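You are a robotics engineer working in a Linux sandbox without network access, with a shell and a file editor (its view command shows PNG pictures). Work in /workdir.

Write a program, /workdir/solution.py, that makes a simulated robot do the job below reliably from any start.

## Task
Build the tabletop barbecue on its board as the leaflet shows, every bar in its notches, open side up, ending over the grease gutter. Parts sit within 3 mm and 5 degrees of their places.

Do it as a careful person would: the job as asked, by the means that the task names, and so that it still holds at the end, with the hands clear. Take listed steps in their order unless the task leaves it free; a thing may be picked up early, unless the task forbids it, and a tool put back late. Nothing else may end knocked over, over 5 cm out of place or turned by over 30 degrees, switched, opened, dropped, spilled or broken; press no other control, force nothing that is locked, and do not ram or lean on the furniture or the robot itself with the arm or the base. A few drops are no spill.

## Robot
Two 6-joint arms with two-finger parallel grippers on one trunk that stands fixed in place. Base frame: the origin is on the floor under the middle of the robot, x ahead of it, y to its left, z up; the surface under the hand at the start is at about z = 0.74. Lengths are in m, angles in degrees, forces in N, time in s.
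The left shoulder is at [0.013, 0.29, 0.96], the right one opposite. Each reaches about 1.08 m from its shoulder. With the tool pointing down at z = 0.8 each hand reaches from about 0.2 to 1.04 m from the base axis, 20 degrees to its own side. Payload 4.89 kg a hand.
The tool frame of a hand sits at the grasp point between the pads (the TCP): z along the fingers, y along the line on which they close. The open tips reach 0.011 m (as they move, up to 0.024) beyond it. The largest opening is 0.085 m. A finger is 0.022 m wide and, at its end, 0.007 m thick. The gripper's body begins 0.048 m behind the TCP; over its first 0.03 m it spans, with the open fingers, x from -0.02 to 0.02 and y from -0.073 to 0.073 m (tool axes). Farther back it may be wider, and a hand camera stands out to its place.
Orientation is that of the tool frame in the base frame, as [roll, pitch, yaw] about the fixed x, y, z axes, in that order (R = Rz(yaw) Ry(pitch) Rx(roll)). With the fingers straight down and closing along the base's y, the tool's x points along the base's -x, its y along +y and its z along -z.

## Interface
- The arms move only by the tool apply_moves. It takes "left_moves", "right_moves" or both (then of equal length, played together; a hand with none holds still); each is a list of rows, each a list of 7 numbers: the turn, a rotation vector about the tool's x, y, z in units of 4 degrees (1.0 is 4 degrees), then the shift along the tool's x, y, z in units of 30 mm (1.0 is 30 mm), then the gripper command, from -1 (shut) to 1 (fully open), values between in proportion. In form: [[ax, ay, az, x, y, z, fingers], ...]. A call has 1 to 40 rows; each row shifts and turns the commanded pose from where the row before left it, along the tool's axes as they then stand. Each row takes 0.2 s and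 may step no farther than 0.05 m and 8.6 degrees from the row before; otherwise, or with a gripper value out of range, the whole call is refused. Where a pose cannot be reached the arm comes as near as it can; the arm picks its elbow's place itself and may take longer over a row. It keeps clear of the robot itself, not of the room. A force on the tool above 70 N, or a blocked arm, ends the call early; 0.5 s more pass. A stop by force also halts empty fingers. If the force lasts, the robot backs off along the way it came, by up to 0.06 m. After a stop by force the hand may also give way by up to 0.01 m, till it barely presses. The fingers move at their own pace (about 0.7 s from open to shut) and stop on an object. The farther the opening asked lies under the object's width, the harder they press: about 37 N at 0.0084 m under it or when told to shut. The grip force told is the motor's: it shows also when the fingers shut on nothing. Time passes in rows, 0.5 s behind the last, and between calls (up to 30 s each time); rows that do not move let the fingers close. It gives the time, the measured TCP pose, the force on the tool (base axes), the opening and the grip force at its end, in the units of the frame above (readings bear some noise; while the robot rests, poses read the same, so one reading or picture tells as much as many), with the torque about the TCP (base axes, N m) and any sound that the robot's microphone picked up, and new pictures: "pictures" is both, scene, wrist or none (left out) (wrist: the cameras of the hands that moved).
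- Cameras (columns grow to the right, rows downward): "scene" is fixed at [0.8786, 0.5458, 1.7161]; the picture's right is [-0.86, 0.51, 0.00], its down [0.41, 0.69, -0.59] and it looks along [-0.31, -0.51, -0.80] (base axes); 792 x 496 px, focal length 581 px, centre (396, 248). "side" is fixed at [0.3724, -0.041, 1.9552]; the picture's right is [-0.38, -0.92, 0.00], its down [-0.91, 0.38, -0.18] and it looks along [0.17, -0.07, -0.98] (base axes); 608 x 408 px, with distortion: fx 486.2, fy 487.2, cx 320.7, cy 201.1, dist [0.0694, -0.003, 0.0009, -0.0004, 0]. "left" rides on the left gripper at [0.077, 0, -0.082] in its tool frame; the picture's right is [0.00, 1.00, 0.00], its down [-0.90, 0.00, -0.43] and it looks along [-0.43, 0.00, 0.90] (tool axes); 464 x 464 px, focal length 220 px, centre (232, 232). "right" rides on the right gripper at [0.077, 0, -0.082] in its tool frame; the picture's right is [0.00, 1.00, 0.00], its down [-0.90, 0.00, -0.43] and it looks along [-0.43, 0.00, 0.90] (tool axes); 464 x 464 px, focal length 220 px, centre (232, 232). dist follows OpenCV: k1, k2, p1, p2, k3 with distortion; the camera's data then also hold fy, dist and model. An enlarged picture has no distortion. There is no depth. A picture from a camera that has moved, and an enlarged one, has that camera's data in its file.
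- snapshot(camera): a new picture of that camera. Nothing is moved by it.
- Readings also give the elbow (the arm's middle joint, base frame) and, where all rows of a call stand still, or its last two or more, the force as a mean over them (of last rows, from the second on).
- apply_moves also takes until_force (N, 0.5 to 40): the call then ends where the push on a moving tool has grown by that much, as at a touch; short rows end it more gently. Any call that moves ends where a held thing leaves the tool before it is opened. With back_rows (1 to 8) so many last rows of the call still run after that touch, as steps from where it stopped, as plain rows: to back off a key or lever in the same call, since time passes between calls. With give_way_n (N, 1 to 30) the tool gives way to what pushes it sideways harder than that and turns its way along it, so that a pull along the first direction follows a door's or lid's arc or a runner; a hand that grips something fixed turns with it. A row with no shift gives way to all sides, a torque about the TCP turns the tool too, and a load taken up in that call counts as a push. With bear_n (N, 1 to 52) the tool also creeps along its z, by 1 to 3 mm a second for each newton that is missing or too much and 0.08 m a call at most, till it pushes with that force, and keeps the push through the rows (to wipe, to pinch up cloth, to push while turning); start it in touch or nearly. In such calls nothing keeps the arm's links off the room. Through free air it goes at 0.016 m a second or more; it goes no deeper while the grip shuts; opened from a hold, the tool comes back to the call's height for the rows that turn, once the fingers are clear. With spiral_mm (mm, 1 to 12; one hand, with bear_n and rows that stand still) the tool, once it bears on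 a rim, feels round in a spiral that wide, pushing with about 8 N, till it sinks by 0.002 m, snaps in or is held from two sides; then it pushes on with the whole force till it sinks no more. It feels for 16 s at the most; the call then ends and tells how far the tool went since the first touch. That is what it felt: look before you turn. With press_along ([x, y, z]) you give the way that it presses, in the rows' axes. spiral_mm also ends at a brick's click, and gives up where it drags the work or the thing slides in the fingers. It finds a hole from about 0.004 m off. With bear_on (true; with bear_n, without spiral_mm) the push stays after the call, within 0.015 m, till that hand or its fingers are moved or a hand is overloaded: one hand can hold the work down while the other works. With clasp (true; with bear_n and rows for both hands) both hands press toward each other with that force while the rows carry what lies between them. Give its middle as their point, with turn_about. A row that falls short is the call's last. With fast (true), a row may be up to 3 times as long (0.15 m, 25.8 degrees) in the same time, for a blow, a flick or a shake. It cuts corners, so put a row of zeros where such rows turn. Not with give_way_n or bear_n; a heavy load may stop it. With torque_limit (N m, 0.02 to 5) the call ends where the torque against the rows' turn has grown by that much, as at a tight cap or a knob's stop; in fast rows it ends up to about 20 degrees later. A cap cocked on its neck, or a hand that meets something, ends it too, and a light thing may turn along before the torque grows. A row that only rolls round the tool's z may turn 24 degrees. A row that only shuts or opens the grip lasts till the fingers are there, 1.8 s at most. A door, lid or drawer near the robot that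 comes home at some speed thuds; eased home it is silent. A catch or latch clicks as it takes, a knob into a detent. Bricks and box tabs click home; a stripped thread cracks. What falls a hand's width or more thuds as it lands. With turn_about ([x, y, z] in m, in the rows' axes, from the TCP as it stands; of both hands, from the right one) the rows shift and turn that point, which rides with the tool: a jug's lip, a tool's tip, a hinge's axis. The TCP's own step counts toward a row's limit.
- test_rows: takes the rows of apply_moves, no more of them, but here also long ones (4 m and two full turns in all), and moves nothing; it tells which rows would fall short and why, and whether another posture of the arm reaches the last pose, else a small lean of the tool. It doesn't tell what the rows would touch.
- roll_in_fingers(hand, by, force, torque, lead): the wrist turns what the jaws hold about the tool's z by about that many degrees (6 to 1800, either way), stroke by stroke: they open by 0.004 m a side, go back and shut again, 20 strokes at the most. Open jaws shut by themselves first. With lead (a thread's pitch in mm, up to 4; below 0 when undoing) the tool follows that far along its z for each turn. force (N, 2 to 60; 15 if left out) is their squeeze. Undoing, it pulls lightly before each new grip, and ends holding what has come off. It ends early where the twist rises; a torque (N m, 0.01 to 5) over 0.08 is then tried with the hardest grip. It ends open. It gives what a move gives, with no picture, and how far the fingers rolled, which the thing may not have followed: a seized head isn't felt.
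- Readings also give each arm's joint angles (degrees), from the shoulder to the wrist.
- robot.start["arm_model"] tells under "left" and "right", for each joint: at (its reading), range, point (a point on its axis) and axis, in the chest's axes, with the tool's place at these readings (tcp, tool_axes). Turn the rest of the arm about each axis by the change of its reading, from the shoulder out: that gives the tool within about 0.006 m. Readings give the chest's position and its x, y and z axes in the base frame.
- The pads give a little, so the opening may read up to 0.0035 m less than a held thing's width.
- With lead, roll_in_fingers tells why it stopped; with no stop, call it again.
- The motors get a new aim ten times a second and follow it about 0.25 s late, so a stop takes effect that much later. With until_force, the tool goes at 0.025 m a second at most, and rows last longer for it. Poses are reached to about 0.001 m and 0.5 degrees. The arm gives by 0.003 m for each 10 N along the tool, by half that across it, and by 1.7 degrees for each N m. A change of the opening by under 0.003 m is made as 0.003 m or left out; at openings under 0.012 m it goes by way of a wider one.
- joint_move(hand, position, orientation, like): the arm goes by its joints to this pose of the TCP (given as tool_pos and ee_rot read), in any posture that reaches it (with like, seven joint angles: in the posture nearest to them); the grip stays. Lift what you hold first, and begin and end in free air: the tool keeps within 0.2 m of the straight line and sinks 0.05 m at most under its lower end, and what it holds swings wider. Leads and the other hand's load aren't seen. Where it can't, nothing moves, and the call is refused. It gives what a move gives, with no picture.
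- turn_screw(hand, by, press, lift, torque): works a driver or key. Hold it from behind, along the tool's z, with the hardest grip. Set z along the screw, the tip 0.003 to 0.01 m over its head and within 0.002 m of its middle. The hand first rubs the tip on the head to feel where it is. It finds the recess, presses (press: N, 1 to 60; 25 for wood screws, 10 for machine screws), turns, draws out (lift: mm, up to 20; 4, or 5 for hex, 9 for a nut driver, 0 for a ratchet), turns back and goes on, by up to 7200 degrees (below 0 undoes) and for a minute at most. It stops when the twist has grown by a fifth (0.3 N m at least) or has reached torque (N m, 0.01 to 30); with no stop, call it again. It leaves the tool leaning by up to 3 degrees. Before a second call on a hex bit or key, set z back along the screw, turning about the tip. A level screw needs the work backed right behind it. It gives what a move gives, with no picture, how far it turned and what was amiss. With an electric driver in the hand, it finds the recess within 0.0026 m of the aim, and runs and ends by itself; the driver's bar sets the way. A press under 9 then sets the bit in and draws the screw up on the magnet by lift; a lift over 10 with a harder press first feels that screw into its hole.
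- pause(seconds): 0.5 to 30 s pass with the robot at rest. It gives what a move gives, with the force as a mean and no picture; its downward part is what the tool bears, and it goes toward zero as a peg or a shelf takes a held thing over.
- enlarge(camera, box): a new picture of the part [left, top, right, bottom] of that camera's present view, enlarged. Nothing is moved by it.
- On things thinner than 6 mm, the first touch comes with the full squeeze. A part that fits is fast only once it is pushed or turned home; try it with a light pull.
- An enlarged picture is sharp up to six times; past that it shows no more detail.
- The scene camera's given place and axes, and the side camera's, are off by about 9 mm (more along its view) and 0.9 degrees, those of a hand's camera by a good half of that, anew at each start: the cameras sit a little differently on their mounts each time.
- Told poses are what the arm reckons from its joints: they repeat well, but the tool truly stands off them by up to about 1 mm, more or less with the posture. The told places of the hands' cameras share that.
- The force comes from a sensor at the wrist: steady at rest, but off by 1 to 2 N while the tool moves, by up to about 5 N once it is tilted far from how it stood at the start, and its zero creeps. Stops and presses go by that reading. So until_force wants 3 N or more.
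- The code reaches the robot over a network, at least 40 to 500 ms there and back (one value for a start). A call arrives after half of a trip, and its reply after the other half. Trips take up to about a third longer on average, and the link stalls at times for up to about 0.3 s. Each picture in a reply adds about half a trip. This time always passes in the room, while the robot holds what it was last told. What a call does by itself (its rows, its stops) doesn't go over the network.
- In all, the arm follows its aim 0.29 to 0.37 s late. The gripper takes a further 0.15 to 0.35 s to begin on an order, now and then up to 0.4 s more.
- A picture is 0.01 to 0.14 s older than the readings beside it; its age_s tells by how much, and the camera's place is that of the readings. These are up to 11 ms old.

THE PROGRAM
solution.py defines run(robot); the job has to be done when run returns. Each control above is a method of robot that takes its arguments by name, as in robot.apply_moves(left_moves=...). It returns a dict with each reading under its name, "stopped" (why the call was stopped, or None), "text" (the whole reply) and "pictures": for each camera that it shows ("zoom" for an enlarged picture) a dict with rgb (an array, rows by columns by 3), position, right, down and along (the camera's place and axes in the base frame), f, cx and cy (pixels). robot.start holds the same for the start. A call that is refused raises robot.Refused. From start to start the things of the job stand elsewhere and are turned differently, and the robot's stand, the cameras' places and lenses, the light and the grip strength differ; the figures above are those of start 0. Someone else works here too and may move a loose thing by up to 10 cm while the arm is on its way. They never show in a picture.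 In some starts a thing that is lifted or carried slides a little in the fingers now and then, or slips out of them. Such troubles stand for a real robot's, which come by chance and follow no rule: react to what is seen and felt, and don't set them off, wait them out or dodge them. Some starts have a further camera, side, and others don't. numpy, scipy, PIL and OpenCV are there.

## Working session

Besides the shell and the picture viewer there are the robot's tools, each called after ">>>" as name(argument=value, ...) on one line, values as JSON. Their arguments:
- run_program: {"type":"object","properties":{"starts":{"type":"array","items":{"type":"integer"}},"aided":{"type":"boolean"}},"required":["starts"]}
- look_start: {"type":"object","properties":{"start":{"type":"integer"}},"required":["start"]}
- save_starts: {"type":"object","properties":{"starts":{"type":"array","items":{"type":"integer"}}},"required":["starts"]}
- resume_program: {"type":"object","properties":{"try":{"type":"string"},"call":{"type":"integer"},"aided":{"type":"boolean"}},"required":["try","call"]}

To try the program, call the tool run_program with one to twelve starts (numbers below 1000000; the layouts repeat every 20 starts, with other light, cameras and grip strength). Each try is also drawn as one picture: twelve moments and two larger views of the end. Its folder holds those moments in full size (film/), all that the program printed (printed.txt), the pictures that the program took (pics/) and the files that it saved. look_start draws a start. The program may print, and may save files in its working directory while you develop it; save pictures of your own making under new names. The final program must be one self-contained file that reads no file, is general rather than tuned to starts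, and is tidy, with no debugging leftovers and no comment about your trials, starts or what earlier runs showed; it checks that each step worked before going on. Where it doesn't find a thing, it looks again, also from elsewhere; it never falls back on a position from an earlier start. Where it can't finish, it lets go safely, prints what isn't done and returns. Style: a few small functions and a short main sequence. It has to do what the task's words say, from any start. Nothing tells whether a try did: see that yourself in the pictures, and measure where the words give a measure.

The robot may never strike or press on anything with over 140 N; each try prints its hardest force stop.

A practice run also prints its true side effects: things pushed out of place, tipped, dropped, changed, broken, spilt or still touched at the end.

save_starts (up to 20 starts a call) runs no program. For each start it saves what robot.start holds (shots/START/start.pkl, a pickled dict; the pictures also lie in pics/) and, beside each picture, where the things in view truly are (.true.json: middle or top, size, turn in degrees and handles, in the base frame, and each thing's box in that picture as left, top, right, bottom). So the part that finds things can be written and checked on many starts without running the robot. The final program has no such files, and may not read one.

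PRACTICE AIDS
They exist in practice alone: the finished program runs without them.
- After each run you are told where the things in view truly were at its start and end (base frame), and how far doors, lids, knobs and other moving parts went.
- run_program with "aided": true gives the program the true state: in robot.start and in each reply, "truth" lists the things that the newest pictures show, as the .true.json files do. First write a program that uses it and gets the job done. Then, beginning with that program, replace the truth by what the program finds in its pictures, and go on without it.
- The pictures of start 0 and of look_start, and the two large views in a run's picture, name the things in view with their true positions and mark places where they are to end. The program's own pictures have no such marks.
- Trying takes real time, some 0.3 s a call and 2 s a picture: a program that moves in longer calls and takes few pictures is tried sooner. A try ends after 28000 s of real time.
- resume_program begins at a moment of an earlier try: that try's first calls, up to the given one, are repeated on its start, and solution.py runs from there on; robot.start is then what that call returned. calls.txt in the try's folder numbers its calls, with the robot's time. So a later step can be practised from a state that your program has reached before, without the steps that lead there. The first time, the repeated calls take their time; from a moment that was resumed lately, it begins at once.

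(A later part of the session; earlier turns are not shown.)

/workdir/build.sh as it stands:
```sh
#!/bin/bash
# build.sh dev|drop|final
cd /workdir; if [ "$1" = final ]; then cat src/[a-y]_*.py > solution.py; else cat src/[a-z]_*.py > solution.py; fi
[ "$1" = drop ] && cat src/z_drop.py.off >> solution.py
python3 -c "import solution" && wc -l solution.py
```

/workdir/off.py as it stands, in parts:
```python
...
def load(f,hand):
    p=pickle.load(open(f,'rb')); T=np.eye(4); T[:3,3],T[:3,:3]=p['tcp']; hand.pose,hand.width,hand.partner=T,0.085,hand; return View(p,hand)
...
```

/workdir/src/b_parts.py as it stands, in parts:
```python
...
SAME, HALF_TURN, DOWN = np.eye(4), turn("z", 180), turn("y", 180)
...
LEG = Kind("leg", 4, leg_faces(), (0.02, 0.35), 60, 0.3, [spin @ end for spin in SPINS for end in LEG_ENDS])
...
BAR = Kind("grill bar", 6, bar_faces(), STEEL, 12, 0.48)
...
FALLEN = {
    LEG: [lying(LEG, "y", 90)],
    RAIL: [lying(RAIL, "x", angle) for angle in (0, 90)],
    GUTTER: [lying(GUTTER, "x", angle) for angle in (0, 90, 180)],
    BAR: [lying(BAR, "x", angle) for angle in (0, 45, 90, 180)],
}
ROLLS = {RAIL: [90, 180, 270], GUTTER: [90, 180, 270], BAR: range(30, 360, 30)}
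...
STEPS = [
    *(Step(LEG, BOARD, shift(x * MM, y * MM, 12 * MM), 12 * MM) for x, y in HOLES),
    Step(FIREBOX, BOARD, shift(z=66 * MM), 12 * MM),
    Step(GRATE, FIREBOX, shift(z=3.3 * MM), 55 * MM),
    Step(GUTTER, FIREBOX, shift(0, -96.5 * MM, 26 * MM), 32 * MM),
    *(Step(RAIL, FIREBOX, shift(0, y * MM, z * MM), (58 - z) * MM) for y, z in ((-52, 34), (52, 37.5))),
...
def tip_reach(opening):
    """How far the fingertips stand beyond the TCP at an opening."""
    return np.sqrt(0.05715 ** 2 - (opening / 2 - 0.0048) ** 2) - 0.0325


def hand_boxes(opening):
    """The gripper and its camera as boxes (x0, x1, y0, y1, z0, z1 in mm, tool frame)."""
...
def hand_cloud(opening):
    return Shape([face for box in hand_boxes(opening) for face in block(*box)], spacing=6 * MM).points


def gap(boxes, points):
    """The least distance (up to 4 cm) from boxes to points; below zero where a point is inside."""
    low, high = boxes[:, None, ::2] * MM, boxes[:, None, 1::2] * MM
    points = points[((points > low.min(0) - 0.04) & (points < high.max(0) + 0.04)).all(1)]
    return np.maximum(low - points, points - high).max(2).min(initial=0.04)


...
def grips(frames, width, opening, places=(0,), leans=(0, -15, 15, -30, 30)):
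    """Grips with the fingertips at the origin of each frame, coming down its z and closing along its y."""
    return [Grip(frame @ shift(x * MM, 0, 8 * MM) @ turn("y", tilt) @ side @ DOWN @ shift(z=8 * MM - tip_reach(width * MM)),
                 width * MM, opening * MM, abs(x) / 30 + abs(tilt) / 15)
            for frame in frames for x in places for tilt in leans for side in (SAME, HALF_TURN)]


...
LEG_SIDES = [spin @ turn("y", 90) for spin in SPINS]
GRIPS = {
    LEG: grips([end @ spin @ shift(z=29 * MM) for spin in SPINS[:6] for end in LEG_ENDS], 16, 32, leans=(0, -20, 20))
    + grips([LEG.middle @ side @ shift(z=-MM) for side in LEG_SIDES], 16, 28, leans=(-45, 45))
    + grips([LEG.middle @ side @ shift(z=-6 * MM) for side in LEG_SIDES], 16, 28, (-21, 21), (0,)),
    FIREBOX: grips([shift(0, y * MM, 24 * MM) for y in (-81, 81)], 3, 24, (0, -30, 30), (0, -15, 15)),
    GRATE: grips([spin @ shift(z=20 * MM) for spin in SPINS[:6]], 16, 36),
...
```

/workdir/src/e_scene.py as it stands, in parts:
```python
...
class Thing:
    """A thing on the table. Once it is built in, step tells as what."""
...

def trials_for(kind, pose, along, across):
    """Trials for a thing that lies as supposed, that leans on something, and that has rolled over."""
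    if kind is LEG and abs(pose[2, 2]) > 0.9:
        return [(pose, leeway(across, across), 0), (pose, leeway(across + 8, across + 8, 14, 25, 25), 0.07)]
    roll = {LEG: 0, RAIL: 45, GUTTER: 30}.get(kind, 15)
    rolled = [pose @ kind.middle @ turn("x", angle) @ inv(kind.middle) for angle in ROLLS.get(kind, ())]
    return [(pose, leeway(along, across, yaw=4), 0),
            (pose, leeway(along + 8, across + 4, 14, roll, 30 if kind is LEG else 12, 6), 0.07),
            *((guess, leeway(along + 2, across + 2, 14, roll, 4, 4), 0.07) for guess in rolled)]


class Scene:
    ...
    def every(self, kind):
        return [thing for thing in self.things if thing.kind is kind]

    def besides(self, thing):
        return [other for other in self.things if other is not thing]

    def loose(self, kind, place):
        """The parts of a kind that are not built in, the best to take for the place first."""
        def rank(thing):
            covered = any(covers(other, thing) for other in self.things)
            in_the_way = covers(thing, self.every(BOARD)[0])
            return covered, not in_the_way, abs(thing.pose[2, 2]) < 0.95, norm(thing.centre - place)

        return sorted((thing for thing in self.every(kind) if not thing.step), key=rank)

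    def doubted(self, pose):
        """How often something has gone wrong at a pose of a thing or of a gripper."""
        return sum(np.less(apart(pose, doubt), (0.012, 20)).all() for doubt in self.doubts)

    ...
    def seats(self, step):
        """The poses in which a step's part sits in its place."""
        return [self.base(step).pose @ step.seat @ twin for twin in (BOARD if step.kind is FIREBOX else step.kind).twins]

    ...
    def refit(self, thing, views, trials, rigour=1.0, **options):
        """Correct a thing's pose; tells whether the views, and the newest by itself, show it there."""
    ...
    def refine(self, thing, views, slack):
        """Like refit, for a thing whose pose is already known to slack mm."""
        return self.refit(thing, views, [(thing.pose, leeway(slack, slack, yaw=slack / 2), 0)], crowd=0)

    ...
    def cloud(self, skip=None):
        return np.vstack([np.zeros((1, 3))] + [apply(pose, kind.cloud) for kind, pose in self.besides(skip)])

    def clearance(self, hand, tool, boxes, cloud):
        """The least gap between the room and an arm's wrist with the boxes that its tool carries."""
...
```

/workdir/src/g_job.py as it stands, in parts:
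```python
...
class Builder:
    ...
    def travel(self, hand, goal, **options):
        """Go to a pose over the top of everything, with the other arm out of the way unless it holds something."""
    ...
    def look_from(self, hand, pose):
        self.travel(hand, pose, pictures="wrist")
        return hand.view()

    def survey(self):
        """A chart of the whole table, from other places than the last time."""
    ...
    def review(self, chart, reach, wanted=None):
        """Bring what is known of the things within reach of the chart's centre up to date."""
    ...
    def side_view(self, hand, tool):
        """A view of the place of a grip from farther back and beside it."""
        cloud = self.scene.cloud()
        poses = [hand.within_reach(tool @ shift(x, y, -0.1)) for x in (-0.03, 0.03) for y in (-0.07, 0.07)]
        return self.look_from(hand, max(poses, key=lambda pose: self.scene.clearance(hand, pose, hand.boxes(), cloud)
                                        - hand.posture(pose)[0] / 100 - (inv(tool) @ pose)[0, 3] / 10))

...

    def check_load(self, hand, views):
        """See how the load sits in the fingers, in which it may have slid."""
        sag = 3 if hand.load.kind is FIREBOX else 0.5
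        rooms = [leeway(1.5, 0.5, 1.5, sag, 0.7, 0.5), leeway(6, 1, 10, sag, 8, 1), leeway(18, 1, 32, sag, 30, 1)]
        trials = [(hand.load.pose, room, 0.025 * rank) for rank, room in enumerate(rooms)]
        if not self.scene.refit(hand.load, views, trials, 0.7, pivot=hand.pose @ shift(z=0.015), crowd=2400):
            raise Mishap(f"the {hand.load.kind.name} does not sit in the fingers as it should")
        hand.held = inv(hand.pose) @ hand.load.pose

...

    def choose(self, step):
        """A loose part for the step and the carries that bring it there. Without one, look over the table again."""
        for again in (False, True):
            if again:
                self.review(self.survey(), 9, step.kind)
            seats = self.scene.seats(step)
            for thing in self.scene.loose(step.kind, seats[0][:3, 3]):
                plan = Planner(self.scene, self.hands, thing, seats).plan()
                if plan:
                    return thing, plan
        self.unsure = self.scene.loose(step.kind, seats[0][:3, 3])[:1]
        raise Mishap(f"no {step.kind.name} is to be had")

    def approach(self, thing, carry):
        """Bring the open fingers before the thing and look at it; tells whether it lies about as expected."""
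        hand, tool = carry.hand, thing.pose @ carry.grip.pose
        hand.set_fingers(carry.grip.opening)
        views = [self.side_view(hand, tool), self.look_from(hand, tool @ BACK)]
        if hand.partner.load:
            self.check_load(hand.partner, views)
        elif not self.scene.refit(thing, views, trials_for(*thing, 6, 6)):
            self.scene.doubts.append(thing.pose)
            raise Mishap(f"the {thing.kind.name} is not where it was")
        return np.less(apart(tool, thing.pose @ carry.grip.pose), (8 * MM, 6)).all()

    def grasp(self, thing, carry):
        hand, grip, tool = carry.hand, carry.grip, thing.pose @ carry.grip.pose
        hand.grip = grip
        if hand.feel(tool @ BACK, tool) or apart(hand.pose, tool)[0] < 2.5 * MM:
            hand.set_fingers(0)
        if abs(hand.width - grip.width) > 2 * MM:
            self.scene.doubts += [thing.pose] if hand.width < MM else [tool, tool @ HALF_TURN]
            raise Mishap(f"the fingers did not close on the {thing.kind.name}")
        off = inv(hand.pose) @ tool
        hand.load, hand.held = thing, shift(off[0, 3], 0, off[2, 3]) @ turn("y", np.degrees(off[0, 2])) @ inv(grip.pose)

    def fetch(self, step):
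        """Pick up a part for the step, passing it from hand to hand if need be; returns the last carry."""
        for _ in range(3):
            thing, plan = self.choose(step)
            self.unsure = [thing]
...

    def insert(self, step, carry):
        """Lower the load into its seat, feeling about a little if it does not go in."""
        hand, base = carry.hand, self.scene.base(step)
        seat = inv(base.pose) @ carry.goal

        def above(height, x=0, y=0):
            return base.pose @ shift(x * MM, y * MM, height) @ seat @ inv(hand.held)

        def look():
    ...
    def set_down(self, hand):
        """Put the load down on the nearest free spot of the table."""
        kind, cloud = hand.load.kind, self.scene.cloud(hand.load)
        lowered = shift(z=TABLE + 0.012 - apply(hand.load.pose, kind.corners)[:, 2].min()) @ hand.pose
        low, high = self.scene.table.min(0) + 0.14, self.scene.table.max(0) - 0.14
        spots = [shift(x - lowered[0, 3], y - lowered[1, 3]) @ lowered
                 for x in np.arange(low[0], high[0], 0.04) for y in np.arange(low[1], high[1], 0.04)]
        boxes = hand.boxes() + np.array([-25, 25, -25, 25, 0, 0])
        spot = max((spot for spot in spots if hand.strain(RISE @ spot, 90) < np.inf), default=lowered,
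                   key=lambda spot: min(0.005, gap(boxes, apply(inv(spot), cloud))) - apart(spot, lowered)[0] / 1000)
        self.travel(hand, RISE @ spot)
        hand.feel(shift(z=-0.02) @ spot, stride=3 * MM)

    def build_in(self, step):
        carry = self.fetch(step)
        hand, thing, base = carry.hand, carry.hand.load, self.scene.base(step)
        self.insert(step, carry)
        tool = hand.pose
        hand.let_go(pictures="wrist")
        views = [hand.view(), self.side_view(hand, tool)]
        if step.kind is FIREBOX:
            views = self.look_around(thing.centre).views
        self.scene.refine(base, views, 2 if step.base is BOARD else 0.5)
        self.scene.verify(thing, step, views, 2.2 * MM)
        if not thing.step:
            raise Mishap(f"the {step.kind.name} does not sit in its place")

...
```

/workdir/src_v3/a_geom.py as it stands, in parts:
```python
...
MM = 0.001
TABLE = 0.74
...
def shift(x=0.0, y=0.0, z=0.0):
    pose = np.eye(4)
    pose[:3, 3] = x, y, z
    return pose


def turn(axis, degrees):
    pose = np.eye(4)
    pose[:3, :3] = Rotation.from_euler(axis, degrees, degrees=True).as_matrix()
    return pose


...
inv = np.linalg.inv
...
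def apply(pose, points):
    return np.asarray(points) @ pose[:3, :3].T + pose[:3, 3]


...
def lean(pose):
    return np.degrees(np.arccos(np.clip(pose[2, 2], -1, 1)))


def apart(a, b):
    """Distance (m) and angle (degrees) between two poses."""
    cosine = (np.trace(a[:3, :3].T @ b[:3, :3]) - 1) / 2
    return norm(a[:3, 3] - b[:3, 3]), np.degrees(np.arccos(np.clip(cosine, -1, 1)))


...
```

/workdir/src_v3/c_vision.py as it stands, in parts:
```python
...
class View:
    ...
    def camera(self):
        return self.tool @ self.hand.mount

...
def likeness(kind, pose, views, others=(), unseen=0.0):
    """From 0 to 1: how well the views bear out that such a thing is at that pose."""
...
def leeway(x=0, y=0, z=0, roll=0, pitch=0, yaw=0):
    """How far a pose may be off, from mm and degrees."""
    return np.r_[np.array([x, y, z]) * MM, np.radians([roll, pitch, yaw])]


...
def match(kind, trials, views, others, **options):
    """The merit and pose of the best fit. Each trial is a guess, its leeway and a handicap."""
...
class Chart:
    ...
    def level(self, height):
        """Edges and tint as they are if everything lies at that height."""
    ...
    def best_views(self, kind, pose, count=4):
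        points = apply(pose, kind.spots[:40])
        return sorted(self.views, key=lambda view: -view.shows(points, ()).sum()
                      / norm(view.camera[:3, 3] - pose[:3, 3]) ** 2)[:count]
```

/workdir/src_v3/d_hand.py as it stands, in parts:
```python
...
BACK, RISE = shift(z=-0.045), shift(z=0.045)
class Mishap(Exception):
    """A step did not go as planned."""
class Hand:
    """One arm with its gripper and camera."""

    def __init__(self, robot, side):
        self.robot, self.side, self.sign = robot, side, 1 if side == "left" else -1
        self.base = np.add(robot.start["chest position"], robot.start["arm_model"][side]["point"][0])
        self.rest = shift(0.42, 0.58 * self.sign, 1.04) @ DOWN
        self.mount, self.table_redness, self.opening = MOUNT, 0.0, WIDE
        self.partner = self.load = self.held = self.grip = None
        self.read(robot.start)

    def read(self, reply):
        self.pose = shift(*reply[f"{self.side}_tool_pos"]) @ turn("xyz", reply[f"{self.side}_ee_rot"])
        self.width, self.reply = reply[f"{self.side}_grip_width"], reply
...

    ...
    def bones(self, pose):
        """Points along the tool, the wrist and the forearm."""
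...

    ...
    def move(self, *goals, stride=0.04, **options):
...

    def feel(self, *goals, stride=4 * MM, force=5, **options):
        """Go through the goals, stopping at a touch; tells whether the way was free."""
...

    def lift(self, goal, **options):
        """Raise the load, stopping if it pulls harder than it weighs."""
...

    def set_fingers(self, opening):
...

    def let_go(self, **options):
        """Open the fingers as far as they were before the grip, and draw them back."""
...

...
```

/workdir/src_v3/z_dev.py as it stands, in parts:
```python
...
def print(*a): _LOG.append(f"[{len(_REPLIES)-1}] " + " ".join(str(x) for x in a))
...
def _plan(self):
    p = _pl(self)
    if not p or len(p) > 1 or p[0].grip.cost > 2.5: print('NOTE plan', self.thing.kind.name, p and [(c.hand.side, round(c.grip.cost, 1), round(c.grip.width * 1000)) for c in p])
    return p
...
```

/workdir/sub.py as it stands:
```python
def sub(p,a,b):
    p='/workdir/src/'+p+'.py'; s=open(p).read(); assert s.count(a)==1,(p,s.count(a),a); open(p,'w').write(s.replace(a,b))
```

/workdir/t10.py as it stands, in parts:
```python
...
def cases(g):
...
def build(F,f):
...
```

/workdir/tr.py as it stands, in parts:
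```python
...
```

View /workdir/v/a.png

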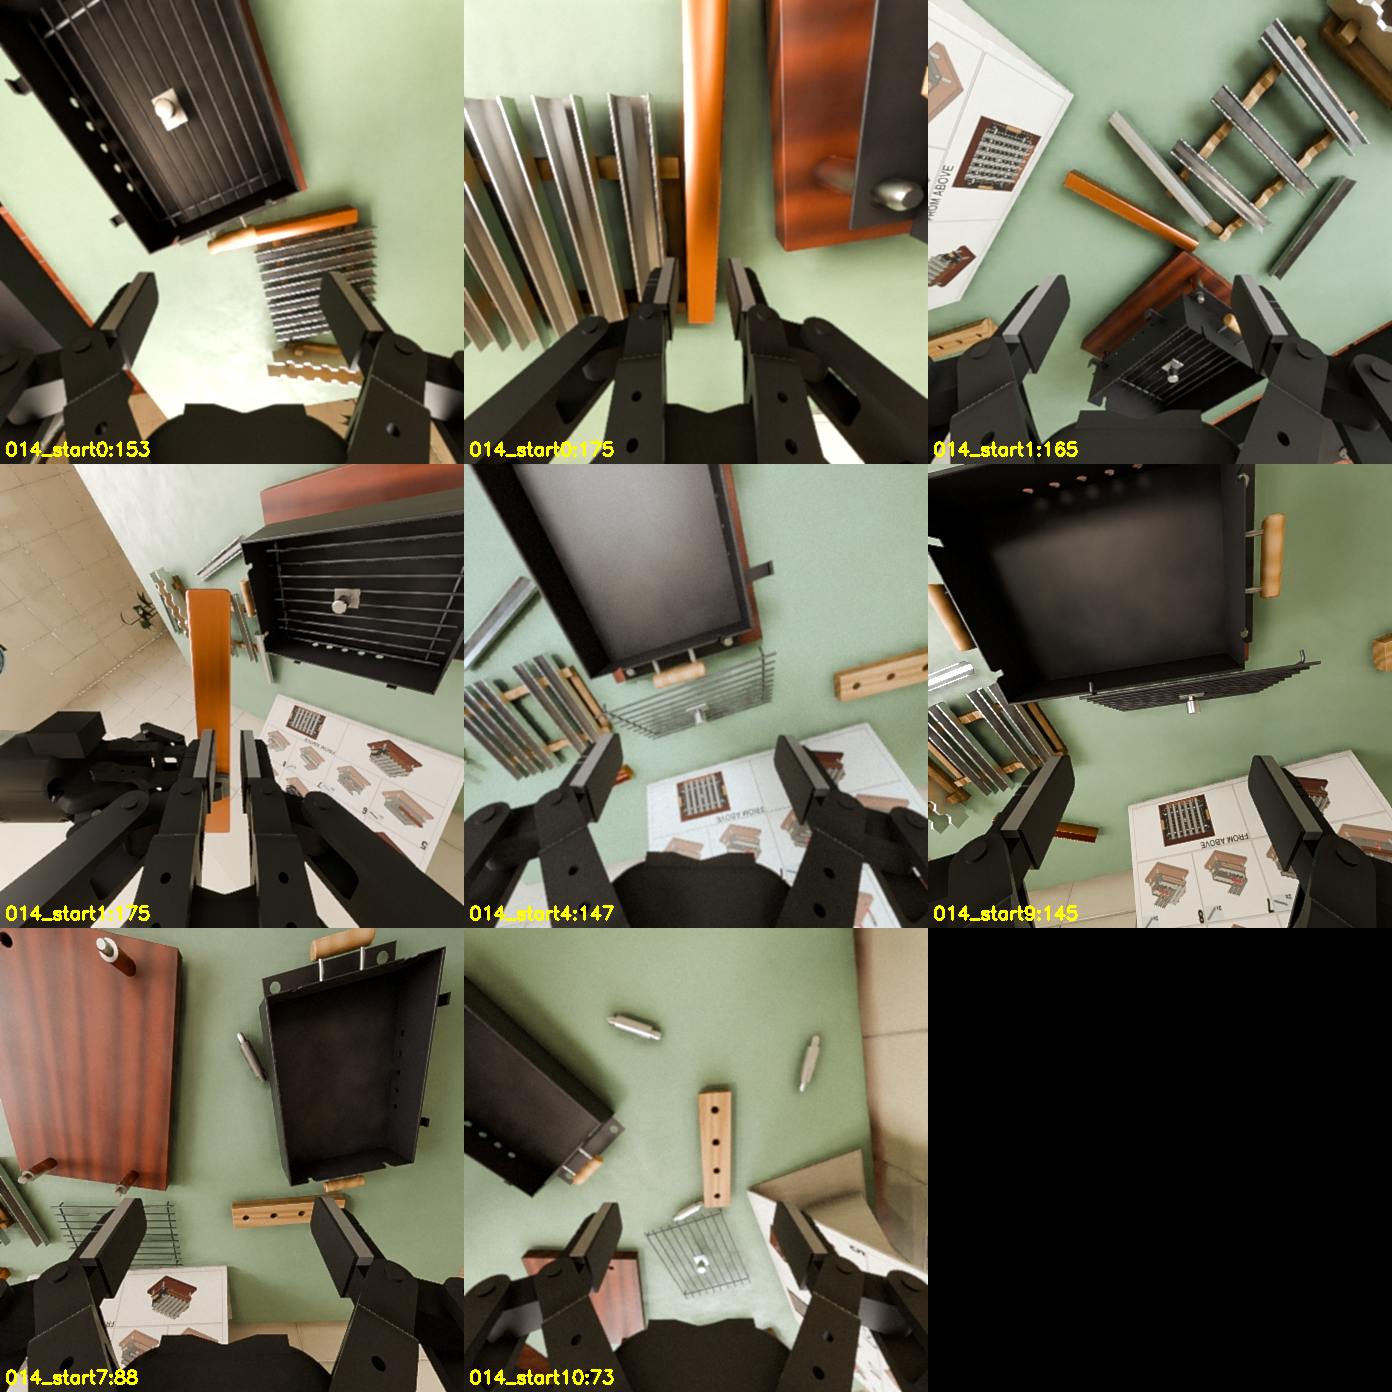

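```bash
cd /workdir && cat dry.py | head -70; cat > src/f_plan.py <<'EOF'


# ---------------------------------------------------------------- choosing grips

Carry = collections.namedtuple("Carry", "hand grip goal")


def cheapest_first(options):
    return sorted((option for option in options if option[0] < np.inf), key=lambda option: option[0])


class Planner:
    """Chooses the hands and grips that bring a thing into the place of a step."""

    def __init__(self, scene, hands, thing, step):
        self.scene, self.hands, self.thing = scene, hands, thing
        self.seats, self.cloud = scene.seats(step), scene.cloud(thing)

    def reachable(self, hands, grips, poses, lift):
        """The costs and carries with which a hand reaches the thing at one of the poses, and above it."""
        options = []
        for hand, grip, pose in itertools.product(hands, grips, poses):
            tool = pose @ grip.pose
            if tool[2, 2] < -0.5:
                strain = max(map(hand.strain, (tool, tool @ BACK, shift(z=lift) @ tool)))
                options.append((strain + grip.cost / 2, Carry(hand, grip, pose)))
        return cheapest_first(options)

    def tightness(self, carry):
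        """The cost of having little room for the fingers; infinite where there is none."""
        hand, grip, tool = carry.hand, carry.grip, carry.goal @ carry.grip.pose
        space = self.scene.clearance(hand, tool, hand_boxes(grip.opening), self.cloud)
        tip, half = tip_reach(grip.width) / MM, grip.opening / MM / 2
        between = gap(np.array([(-11, 11, -half, half, tip - 38, tip)]), apply(inv(tool), self.cloud))
        if min(space, between) < -2.5 * MM:
            return np.inf
        return 1.5 * max(0.0, 1 - space / (4 * MM)) + 3 * self.scene.doubted(tool)

    def roomy(self, hand, poses, lift):
        options = self.reachable([hand], GRIPS[self.thing.kind], poses, lift)
        return cheapest_first((cost + self.tightness(carry), carry) for cost, carry in options)[:16]

    def direct(self):
        options = cheapest_first(
            (cost + more, take, put)
            for cost, take in self.reachable(self.hands, GRIPS[self.thing.kind], [self.thing.pose], 0.045)
            for more, put in self.reachable([take.hand], [take.grip], self.seats, 0.1))
        least, best = np.inf, None
        for cost, take, put in options:
            for carry in (take, put):
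                cost += self.tightness(carry) if cost < least else 0
            if cost < least:
                least, best = cost, put
        return best

    def meeting(self, give, take):
        """The cost and the pose in the air at which one hand can pass the thing to the other."""
        giver = apply(inv(take.grip.pose) @ give.grip.pose, hand_cloud(give.grip.opening))
        space = gap(hand_boxes(take.grip.opening), giver)
        axes = np.array([carry.grip.pose[:3, 2] for carry in (give, take)])
        if space < 4 * MM or abs(axes[0] @ axes[1]) > 0.75:
            return np.inf, None
        pose, aims = shift(0.52, 0, TABLE + 0.31), [(0.3, -0.75 * carry.hand.sign, -0.6) for carry in (give, take)]
        pose[:3, :3] = Rotation.align_vectors(aims, axes)[0].as_matrix()
        tools = [(carry.hand, pose @ carry.grip.pose) for carry in (give, take)]
        if cdist(*(hand.bones(tool)[1:] for hand, tool in tools)).min() < 0.15:
            return np.inf, None
        return sum(hand.strain(tool, 80) for hand, tool in tools) + 8 * MM / space, pose

    def hand_overs(self, hand, gives):
        """The costs of passing the thing on from a hand, each with the carries of the giver and the taker."""
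        options = []
        for (cost, give), (more, take) in itertools.product(gives, self.roomy(hand.partner, self.seats, 0.1)):
            extra, pose = self.meeting(give, take)
            options.append((cost + more + extra, give._replace(goal=pose), take))
        return cheapest_first(options)

    def plan(self):
        """The carry that picks the thing up. It has no goal if the thing has to be gripped anew on its way."""
        if carry := self.direct():
            return carry
        options = []
        for hand in self.hands:
            gives = self.roomy(hand, [self.thing.pose], 0.045)
            options += self.hand_overs(hand, gives) + [(cost + 20, give) for cost, give in gives]
        return cheapest_first(options)[0][1]._replace(goal=None) if options else None
EOF
python3 - <<'EOF'
from sub import sub
import re
s=open('src/g_job.py').read()
a=s.index('    def choose(self, step):'); b=s.index('    def insert(self, step, carry):')
s=s[:a]+'''    def choose(self, step):
        """A loose part for the step and the carry that picks it up. Without one, look over the table again."""
        for again in (False, True):
            if again:
                self.review(self.survey(), 9, step.kind)
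            for thing in self.scene.loose(step):
                if carry := Planner(self.scene, self.hands, thing, step).plan():
                    self.unsure = [thing]
                    return thing, carry
        self.unsure = self.scene.loose(step)[:1]
        raise Mishap(f"no {step.kind.name} is to be had")

    def approach(self, thing, carry):
        """Bring the open fingers before the thing and look at it; tells whether it lies about as expected."""
        hand, tool = carry.hand, thing.pose @ carry.grip.pose
        hand.set_fingers(carry.grip.opening)
        views = [self.side_view(hand, tool), self.look_from(hand, tool @ BACK)]
        if hand.partner.load:
            self.check_load(hand.partner, views, either_way=thing.kind in ROLLS)
        elif not self.scene.refit(thing, views, trials_for(*thing, 6, 6)):
            self.scene.doubts.append(thing.pose)
            raise Mishap(f"the {thing.kind.name} is not where it was")
        return np.less(apart(tool, thing.pose @ carry.grip.pose), (8 * MM, 6)).all()

    def grasp(self, thing, carry):
        hand, grip, tool = carry.hand, carry.grip, thing.pose @ carry.grip.pose
        hand.grip, hand.poise = grip, carry.goal @ grip.pose if hand.partner.load else tool
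        if hand.feel(tool @ BACK, tool) or apart(hand.pose, tool)[0] < 2.5 * MM:
            hand.set_fingers(0)
        if abs(hand.width - grip.width) > 2 * MM:
            self.scene.doubts += [thing.pose] if hand.width < MM else [tool, tool @ HALF_TURN]
            raise Mishap(f"the fingers did not close on the {thing.kind.name}")
        off = inv(hand.pose) @ tool
        hand.load, hand.held = thing, shift(off[0, 3], 0, off[2, 3]) @ turn("y", np.degrees(off[0, 2])) @ inv(grip.pose)

    def pick_up(self, step):
        """Lift a part for the step; returns its carry."""
        for _ in range(3):
            thing, carry = self.choose(step)
            if self.approach(thing, carry):
                self.grasp(thing, carry)
                hand, start = carry.hand, carry.hand.pose
                if hand.lift(RISE @ start):
                    return carry
                hand.feel(start, force=12)
                hand.let_go()
                raise Mishap(f"the {step.kind.name} is caught")
        raise Mishap(f"it is not clear how the {step.kind.name} lies")

    def hand_over(self, step, giver):
        """Pass a hand's load to the other hand; returns the new carry."""
        thing = giver.load
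        for _ in range(3):
            give = Carry(giver, giver.grip._replace(pose=inv(giver.held)), None)
            for _, give, take in Planner(self.scene, self.hands, thing, step).hand_overs(giver, [(0, give)])[:1]:
                self.travel(giver, give.goal @ give.grip.pose)
                if self.approach(thing, take):
                    self.grasp(thing, take)
                    giver.let_go()
                    giver.move(giver.pose @ BACK @ BACK)
                    return take
        raise Mishap(f"the {step.kind.name} has to be laid down and gripped anew")

'''+s[b:]
open('src/g_job.py','w').write(s)
sub('g_job','''        carry = self.fetch(step)
''','''        carry = self.pick_up(step)
        if carry.goal is None:
            carry = self.hand_over(step, carry.hand)
''')
sub('g_job','''    def check_load(self, hand, views):
        """See how the load sits in the fingers, in which it may have slid."""''','''    def check_load(self, hand, views, either_way=False):
        """See how the load sits in the fingers. It may have slid, and a fallen part may face either way."""''')
sub('g_job','''        trials = [(hand.load.pose, room, 0.025 * rank) for rank, room in enumerate(rooms)]
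''','''        trials = [(rolled(*hand.load, angle), room, 0.025 * rank)
                  for angle in (0, 180)[:1 + either_way] for rank, room in enumerate(rooms)]
''')
sub('e_scene','''    rolled = [pose @ kind.middle @ turn("x", angle) @ inv(kind.middle) for angle in ROLLS.get(kind, ())]
''','')
sub('e_scene','''            *((guess, leeway(along + 2, across + 2, 14, roll, 4, 4), 0.07) for guess in rolled)]''','''            *((rolled(kind, pose, angle), leeway(along + 2, across + 2, 14, roll, 4, 4), 0.07)
              for angle in ROLLS.get(kind, ()))]''')
sub('e_scene','''def trials_for(''','''def rolled(kind, pose, degrees):
    return pose @ kind.middle @ turn("x", degrees) @ inv(kind.middle)


def trials_for(''')
sub('e_scene','''    def loose(self, kind, place):
        """The parts of a kind that are not built in, the best to take for the place first."""
        def rank(thing):
''','''    def loose(self, step):
        """The parts for a step that are not built in, the best to take first."""
        place = self.seats(step)[0][:3, 3]

        def rank(thing):
''')
sub('e_scene','''for thing in self.every(kind) if not thing.step), key=rank)''','''for thing in self.every(step.kind) if not thing.step), key=rank)''')
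sub('d_hand','''self.load = self.held = self.grip = None''','''self.load = self.held = self.grip = self.poise = None''')
sub('d_hand','''    """One arm with its gripper and camera."""''','''    """One arm with its gripper and camera.

    load: the thing in the fingers; held: its pose in the tool frame; poise: a tool pose in which it lies level.
    """''')
sub('g_job','''apply(hand.load.pose, kind.corners)[:, 2].min()) @ hand.pose''','''apply(hand.poise @ hand.held, kind.corners)[:, 2].min()) @ hand.poise''')
sub('e_scene','''yaw=slack / 2), 0)], crowd=0)''','''yaw=slack / 2), 0)], 0.85, crowd=0)''')
sub('b_parts','''for side in LEG_SIDES], 16, 28, (-21, 21), (0,)),''','''for side in LEG_SIDES], 16, 28, (-21, 21), (0,))
    + grips([LEG.middle @ side @ shift(z=-4 * MM) @ turn("z", 90) for side in LEG_SIDES], 66, 80, (0, -5, 5), (0,)),''')
sub('z_dev','''    if not p or len(p) > 1 or p[0].grip.cost > 2.5: print('NOTE plan', self.thing.kind.name, p and [(c.hand.side, round(c.grip.cost, 1), round(c.grip.width * 1000)) for c in p])''','''    if not p or p.goal is None or p.grip.cost > 2.5: print('NOTE plan', self.thing.kind.name, p and (p.hand.side, round(p.grip.cost, 1), round(p.grip.width * 1000), 'regrip' if p.goal is None else 'direct'))''')
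EOF
python3 tr.py 014_start1 179 187 gutter | cut -c1-130
```

```text
import rep,json
from rep import *
from builtins import print
def tpose(t):
    k=KN[t['name']]; T=shift(*t['centre'])@turn('z',t['yaw']+90*(k is BAR))@inv(k.middle)
    return k,T@shift(0,0.016*(k is FIREBOX),0)
def layout(s):
    T={}
    for f in glob.glob(f'shots/{s}/pics/*.true.json'):
        j=json.load(open(f)); j=j if isinstance(j,list) else j['things']
        for t in j: T[t['name'],tuple(t['centre'])]=t
    truth=sorted([tpose(t) for t in T.values()],key=lambda t:t[0] is not BOARD)
    L=[T for k,T in truth if k is LEG]; R=[T for k,T in truth if k is RAIL]; G=[T for k,T in truth if k is GRATE][0]
    a=L[0].copy(); a[:3,3]=np.mean([T[:3,3] for T in L],0); a[2,3]=TABLE
    b=R[0].copy(); b[:3,3]=np.mean([T[:3,3] for T in R],0); b[2,3]=TABLE
    return [Thing(*t) for t in truth+[(HOLDER,a),(STAND,b),(LEAFLET,shift(G[0,3]+0.115,G[1,3],TABLE))]]
class Ideal:
    class Refused(Exception): pass
    def __init__(s,st):
        s.start=pickle.load(open(f'shots/{st}/start.pkl','rb')); s.r=dict(s.start); s.rows=0
        s.P={h:shift(*s.r[h+'_tool_pos'])@turn('xyz',s.r[h+'_ee_rot']) for h in ('left','right')}; s.w=0
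    def apply_moves(s,**k):
        for h in s.P:
            for r in k.get(h+'_moves',[]):
                r=np.array(r); assert norm(r[:3])*4<8.6 and norm(r[3:6])*0.03<0.05 and abs(r[6])<=1; s.rows+=1
                s.P[h]=s.P[h]@twist(np.r_[r[3:6]*0.03,np.radians(r[:3]*4)]); s.r[h+'_grip_width']=(r[6]+1)*0.0425 or s.w
                H=s.hands[h=='right']; s.near=np.minimum(s.near,[norm(H.outward(s.P[h])),cdist(*(x.bones(s.P[x.side]) for x in s.hands)).min()])
            s.r[h+'_tool_pos']=s.P[h][:3,3].tolist(); s.r[h+'_ee_rot']=Rotation.from_matrix(s.P[h][:3,:3]).as_euler('xyz',degrees=True)
        return dict(s.r)
if __name__=='__main__':
  Hand.view=Hand.close_up=lambda *a:None; Scene.refit=lambda *a,**k:True; grasp=Builder.grasp; fallen='f' in sys.argv; rnd=np.random.default_rng(1)
  for s in ([a for a in sys.argv[1:] if a!='f'] or range(20)):
    r=Ideal(s); b=Builder(r); b.scene.things=layout(s); w=b.scene.things[-1].pose[0,3]+0.21; b.scene.table=np.array([(0.25,-0.7),(w,-0.7),(w,0.7),(0.25,0.7)]); out=[]; t0=time.time()
    def gr(self,thing,c): r.w=c.grip.width; out[-1]+=f'{c.hand.side[0]}{c.grip.cost:.0f}'; grasp(self,thing,c)
    r.hands=b.hands; r.near=[9,9]
    Builder.grasp=gr; Builder.review=Builder.survey=lambda *a:None
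    for st in STEPS:
        out.append('')
        if fallen and st.kind in FALLEN:
            L=[t for t in b.scene.every(st.kind) if not t.step]; t=L[0]; rest=FALLEN[st.kind][rnd.integers(st.kind is not LEG,len(FALLEN[st.kind]))]; c=t.centre; tree=cKDTree(b.scene.cloud(t)[:,:2]); out[-1]=f'{st.kind.name[-3:]}{lean(rest):.0f}:'
            for i in range(999):
                t.pose=shift(*c[:2]+rnd.normal(0,0.05+i/3000,2),TABLE)@turn('z',rnd.uniform(0,360))@rest
                if tree.query(apply(t.pose,t.kind.cloud)[:,:2])[0].min()>0.008 and 0.35<t.centre[0]<0.95: break
            for o in L[1:]: o.step=1
        try: b.build_in(st)
        except (Mishap,ValueError) as e: out[-1]+=str(e)[:32]; b.unsure[0].step=st; b.unsure[0].pose=b.scene.seats(st)[0]
        for o in b.scene.things: o.step=None if o.step==1 else o.step
    print(s,' '.join(out),r.rows,r.near.round(2),round(time.time()-t0))
179 r 511.2 -172.6 1080.7 F -1.8 0.5 -1.5 w 19.8 
180 r 506.3 -199.1 885.0 F -1.6 0.1 -1.3 w 19.8 
181 r 505.8 -198.0 824.1 F -1.8 -0.2 -1.6 w 19.8 
182 r 505.1 -197.8 824.7 F -1.8 -0.1 -0.2 w 27.2 
183 r 491.0 -229.9 853.4 F -1.7 -0.1 -0.4 w 27.2 
184 r 491.0 -229.9 853.4 F -1.8 0.0 -0.4 w 14.1 
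185 r 371.5 -160.1 907.1 F 0.0 -1.8 0.9 w 14.1 [(tter 484 -149 752 -3 90)]
186 r 382.4 -150.1 814.5 F -0.7 -1.3 1.2 w 14.1 
187 r 480.1 -170.7 979.0 F -1.2 -0.2 -0.2 w 14.1 
```

```bash
cd /workdir; ./build.sh drop; (timeout 500 python3 dry.py f 0 1 2 3 4 > /tmp/a.txt 2>&1 &); cat > t18.py <<'EOF'
# planner on a recorded search: python3 t18.py RUN CALL
from t10 import *
for run,F,f,k,miss in cases(sys.argv[1]):
    if str(max(f['calls'])) not in sys.argv[2:]: continue
    sc,ch=build(F,f); b=Builder(F); t=miss[0]
    for s in (1,-1):
        th=Thing(k,shift(*t['centre'])@turn('z',t['yaw']+90*(k is BAR))@turn('x',s*t['tilt'])@inv(k.middle))
        if k is LEG:
            th.pose=max((match(k,trials_for(k,shift(*t['centre'][:2],TABLE)@turn('z',a)@FALLEN[LEG][0],3,3)[:1],ch.views,sc.things) for a in range(0,180,8)),key=lambda m:m[0]))[1]
        sc.things.append(th); p=Planner(sc,b.hands,th,[s for s in STEPS if s.kind is k][0]); c=p.plan()
        print(run,t['centre'],round(likeness(*th,ch.best_views(*th),sc.besides(th)),2),c and (c.hand.side,c.grip[1:],c.goal is None,round(lean(th.pose@c.grip.pose@DOWN)),round(p.tightness(c._replace(goal=th.pose)),2))); sc.things.pop()
EOF
timeout 200 python3 dry.py 1 7 | cut -c1-200; python3 t18.py 014_start7 90; python3 t18.py 014_start0 153; python3 t10.py 014_start7 90 113; sleep 60; cat /tmp/a.txt | cut -c1-330
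```

```text
1505 solution.py
1 l0 l0 l0 l0 l0 l0 r0 r0 r0 r1 r0 r0 r0 r0 r0 2183 [0.28 0.17] 10
7 l0 l0 l0 l0 l0 l0 r0 r0 r0 r0 r0 r0 r0 r0 r0 2200 [0.27 0.18] 11
start7 90 leg [(90, 9)] sock  free  9s
start7 113 leg [(90, 53)] sock  free  10s  File "/workdir/t18.py", line 9
    th.pose=max((match(k,trials_for(k,shift(*t['centre'][:2],TABLE)@turn('z',a)@FALLEN[LEG][0],3,3)[:1],ch.views,sc.things) for a in range(0,180,8)),key=lambda m:m[0]))[1]
                                                                                                                                                                       ^
SyntaxError: unmatched ')'
  File "/workdir/t18.py", line 9
    th.pose=max((match(k,trials_for(k,shift(*t['centre'][:2],TABLE)@turn('z',a)@FALLEN[LEG][0],3,3)[:1],ch.views,sc.things) for a in range(0,180,8)),key=lambda m:m[0]))[1]
                                                                                                                                                                       ^
SyntaxError: unmatched ')'
```

```bash
cd /workdir && sed -i 's/key=lambda m:m\[0\]))\[1\]/key=lambda m:m[0])[1]/' t18.py; python3 t18.py 014_start7 90; python3 t18.py 014_start0 153; sleep 45; cat /tmp/a.txt | cut -c1-330
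```

```text
014_start7 [0.52, 0.301, 0.748] 0.43 None
014_start7 [0.52, 0.301, 0.748] 0.43 None
014_start0 [0.585, -0.235, 0.752] 0.83 None
014_start0 [0.585, -0.235, 0.752] 0.83 None
```

```bash
cd /workdir && python3 - <<'EOF'
from sub import sub
sub('b_parts','''shift(z=-4 * MM) @ turn("z", 90) for side in LEG_SIDES], 66, 80, (0, -5, 5), (0,)),''','''shift(z=-4 * MM) @ turn("z", 90) for side in LEG_SIDES], 66, 78, (0, -6, 6), (0, 15)),''')
EOF
python3 t18.py 014_start7 90; sleep 30; cat /tmp/a.txt | cut -c1-330; ps aux | grep -c dry.py
```

```text
014_start7 [0.52, 0.301, 0.748] 0.43 ('left', (0.066, 0.078, 0.2), True, 30, np.float64(2.21))
014_start7 [0.52, 0.301, 0.748] 0.43 ('left', (0.066, 0.078, 0.2), True, 30, np.float64(2.21))
3
```

```bash
cd /workdir && sleep 120; cat /tmp/a.txt | cut -c1-330; ps aux | grep dry.py | cut -c1-120
```

```text
0 leg90:l1r0 leg90:l3 leg90:r3 leg90:r3 l0 r0 ter90:r1l1 ail90:r1l1 ail90:r1l1 bar180:r4l1 bar90:r2l0 bar45:r1 bar90:r2l0 bar90:r2l0 bar45:r1 3222 [0.28 0.05] 67
1 leg90:l3 leg90:l3 leg90:l3 leg90:l3 l0 l0 ter180:r3l1 ail90:r2l0 ail90:r2l0 bar90:r2l0 bar45:r1 bar90:r1l1 bar90:r1l1 bar90:r1l1 bar45:l1 3157 [0.25 0.06] 48
2 leg90:l1r0 leg90:l3 leg90:l1r0 leg90:l3 l0 l0 ter180:r3l1 ail90:r1l1 ail90:r1l1 bar180:r4l1 bar45:r1 bar45:l1 bar45:r1 bar180:r1l1 bar180:r1l1 3411 [0.25 0.05] 85
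3 leg90:l3 leg90:r3 leg90:l0r0 leg90:l3 l0 r0 ter90:r1l1 ail90:r1l1 ail90:r2l0 bar45:r3 bar45:r1 bar180:r1l1 bar90:r1l1 bar45:r1 bar90:r1l1 3186 [0.27 0.02] 63
4 leg90:l3 leg90:l3 leg90:l3 leg90:l3 l0 l0 ter180:l3r1 ail90:r1l1 ail90:r2l0 bar45:r1 bar90:r1l1 bar90:r1l1 bar180:r1l1 bar180:r1l1 bar45:r1 3192 [0.26 0.06] 56
agent     5610  0.0  0.0   4320  2660 ?        S    17:49   0:00 grep dry.py
```

```bash
cd /workdir && ./build.sh dev && rm -rf src_v4 && cp -r src src_v4; du -sh runs; df -h . | tail -1
```

```text
1476 solution.py
2.4G	runs
/dev/vda        252G  3.9G   78G   5% /
```

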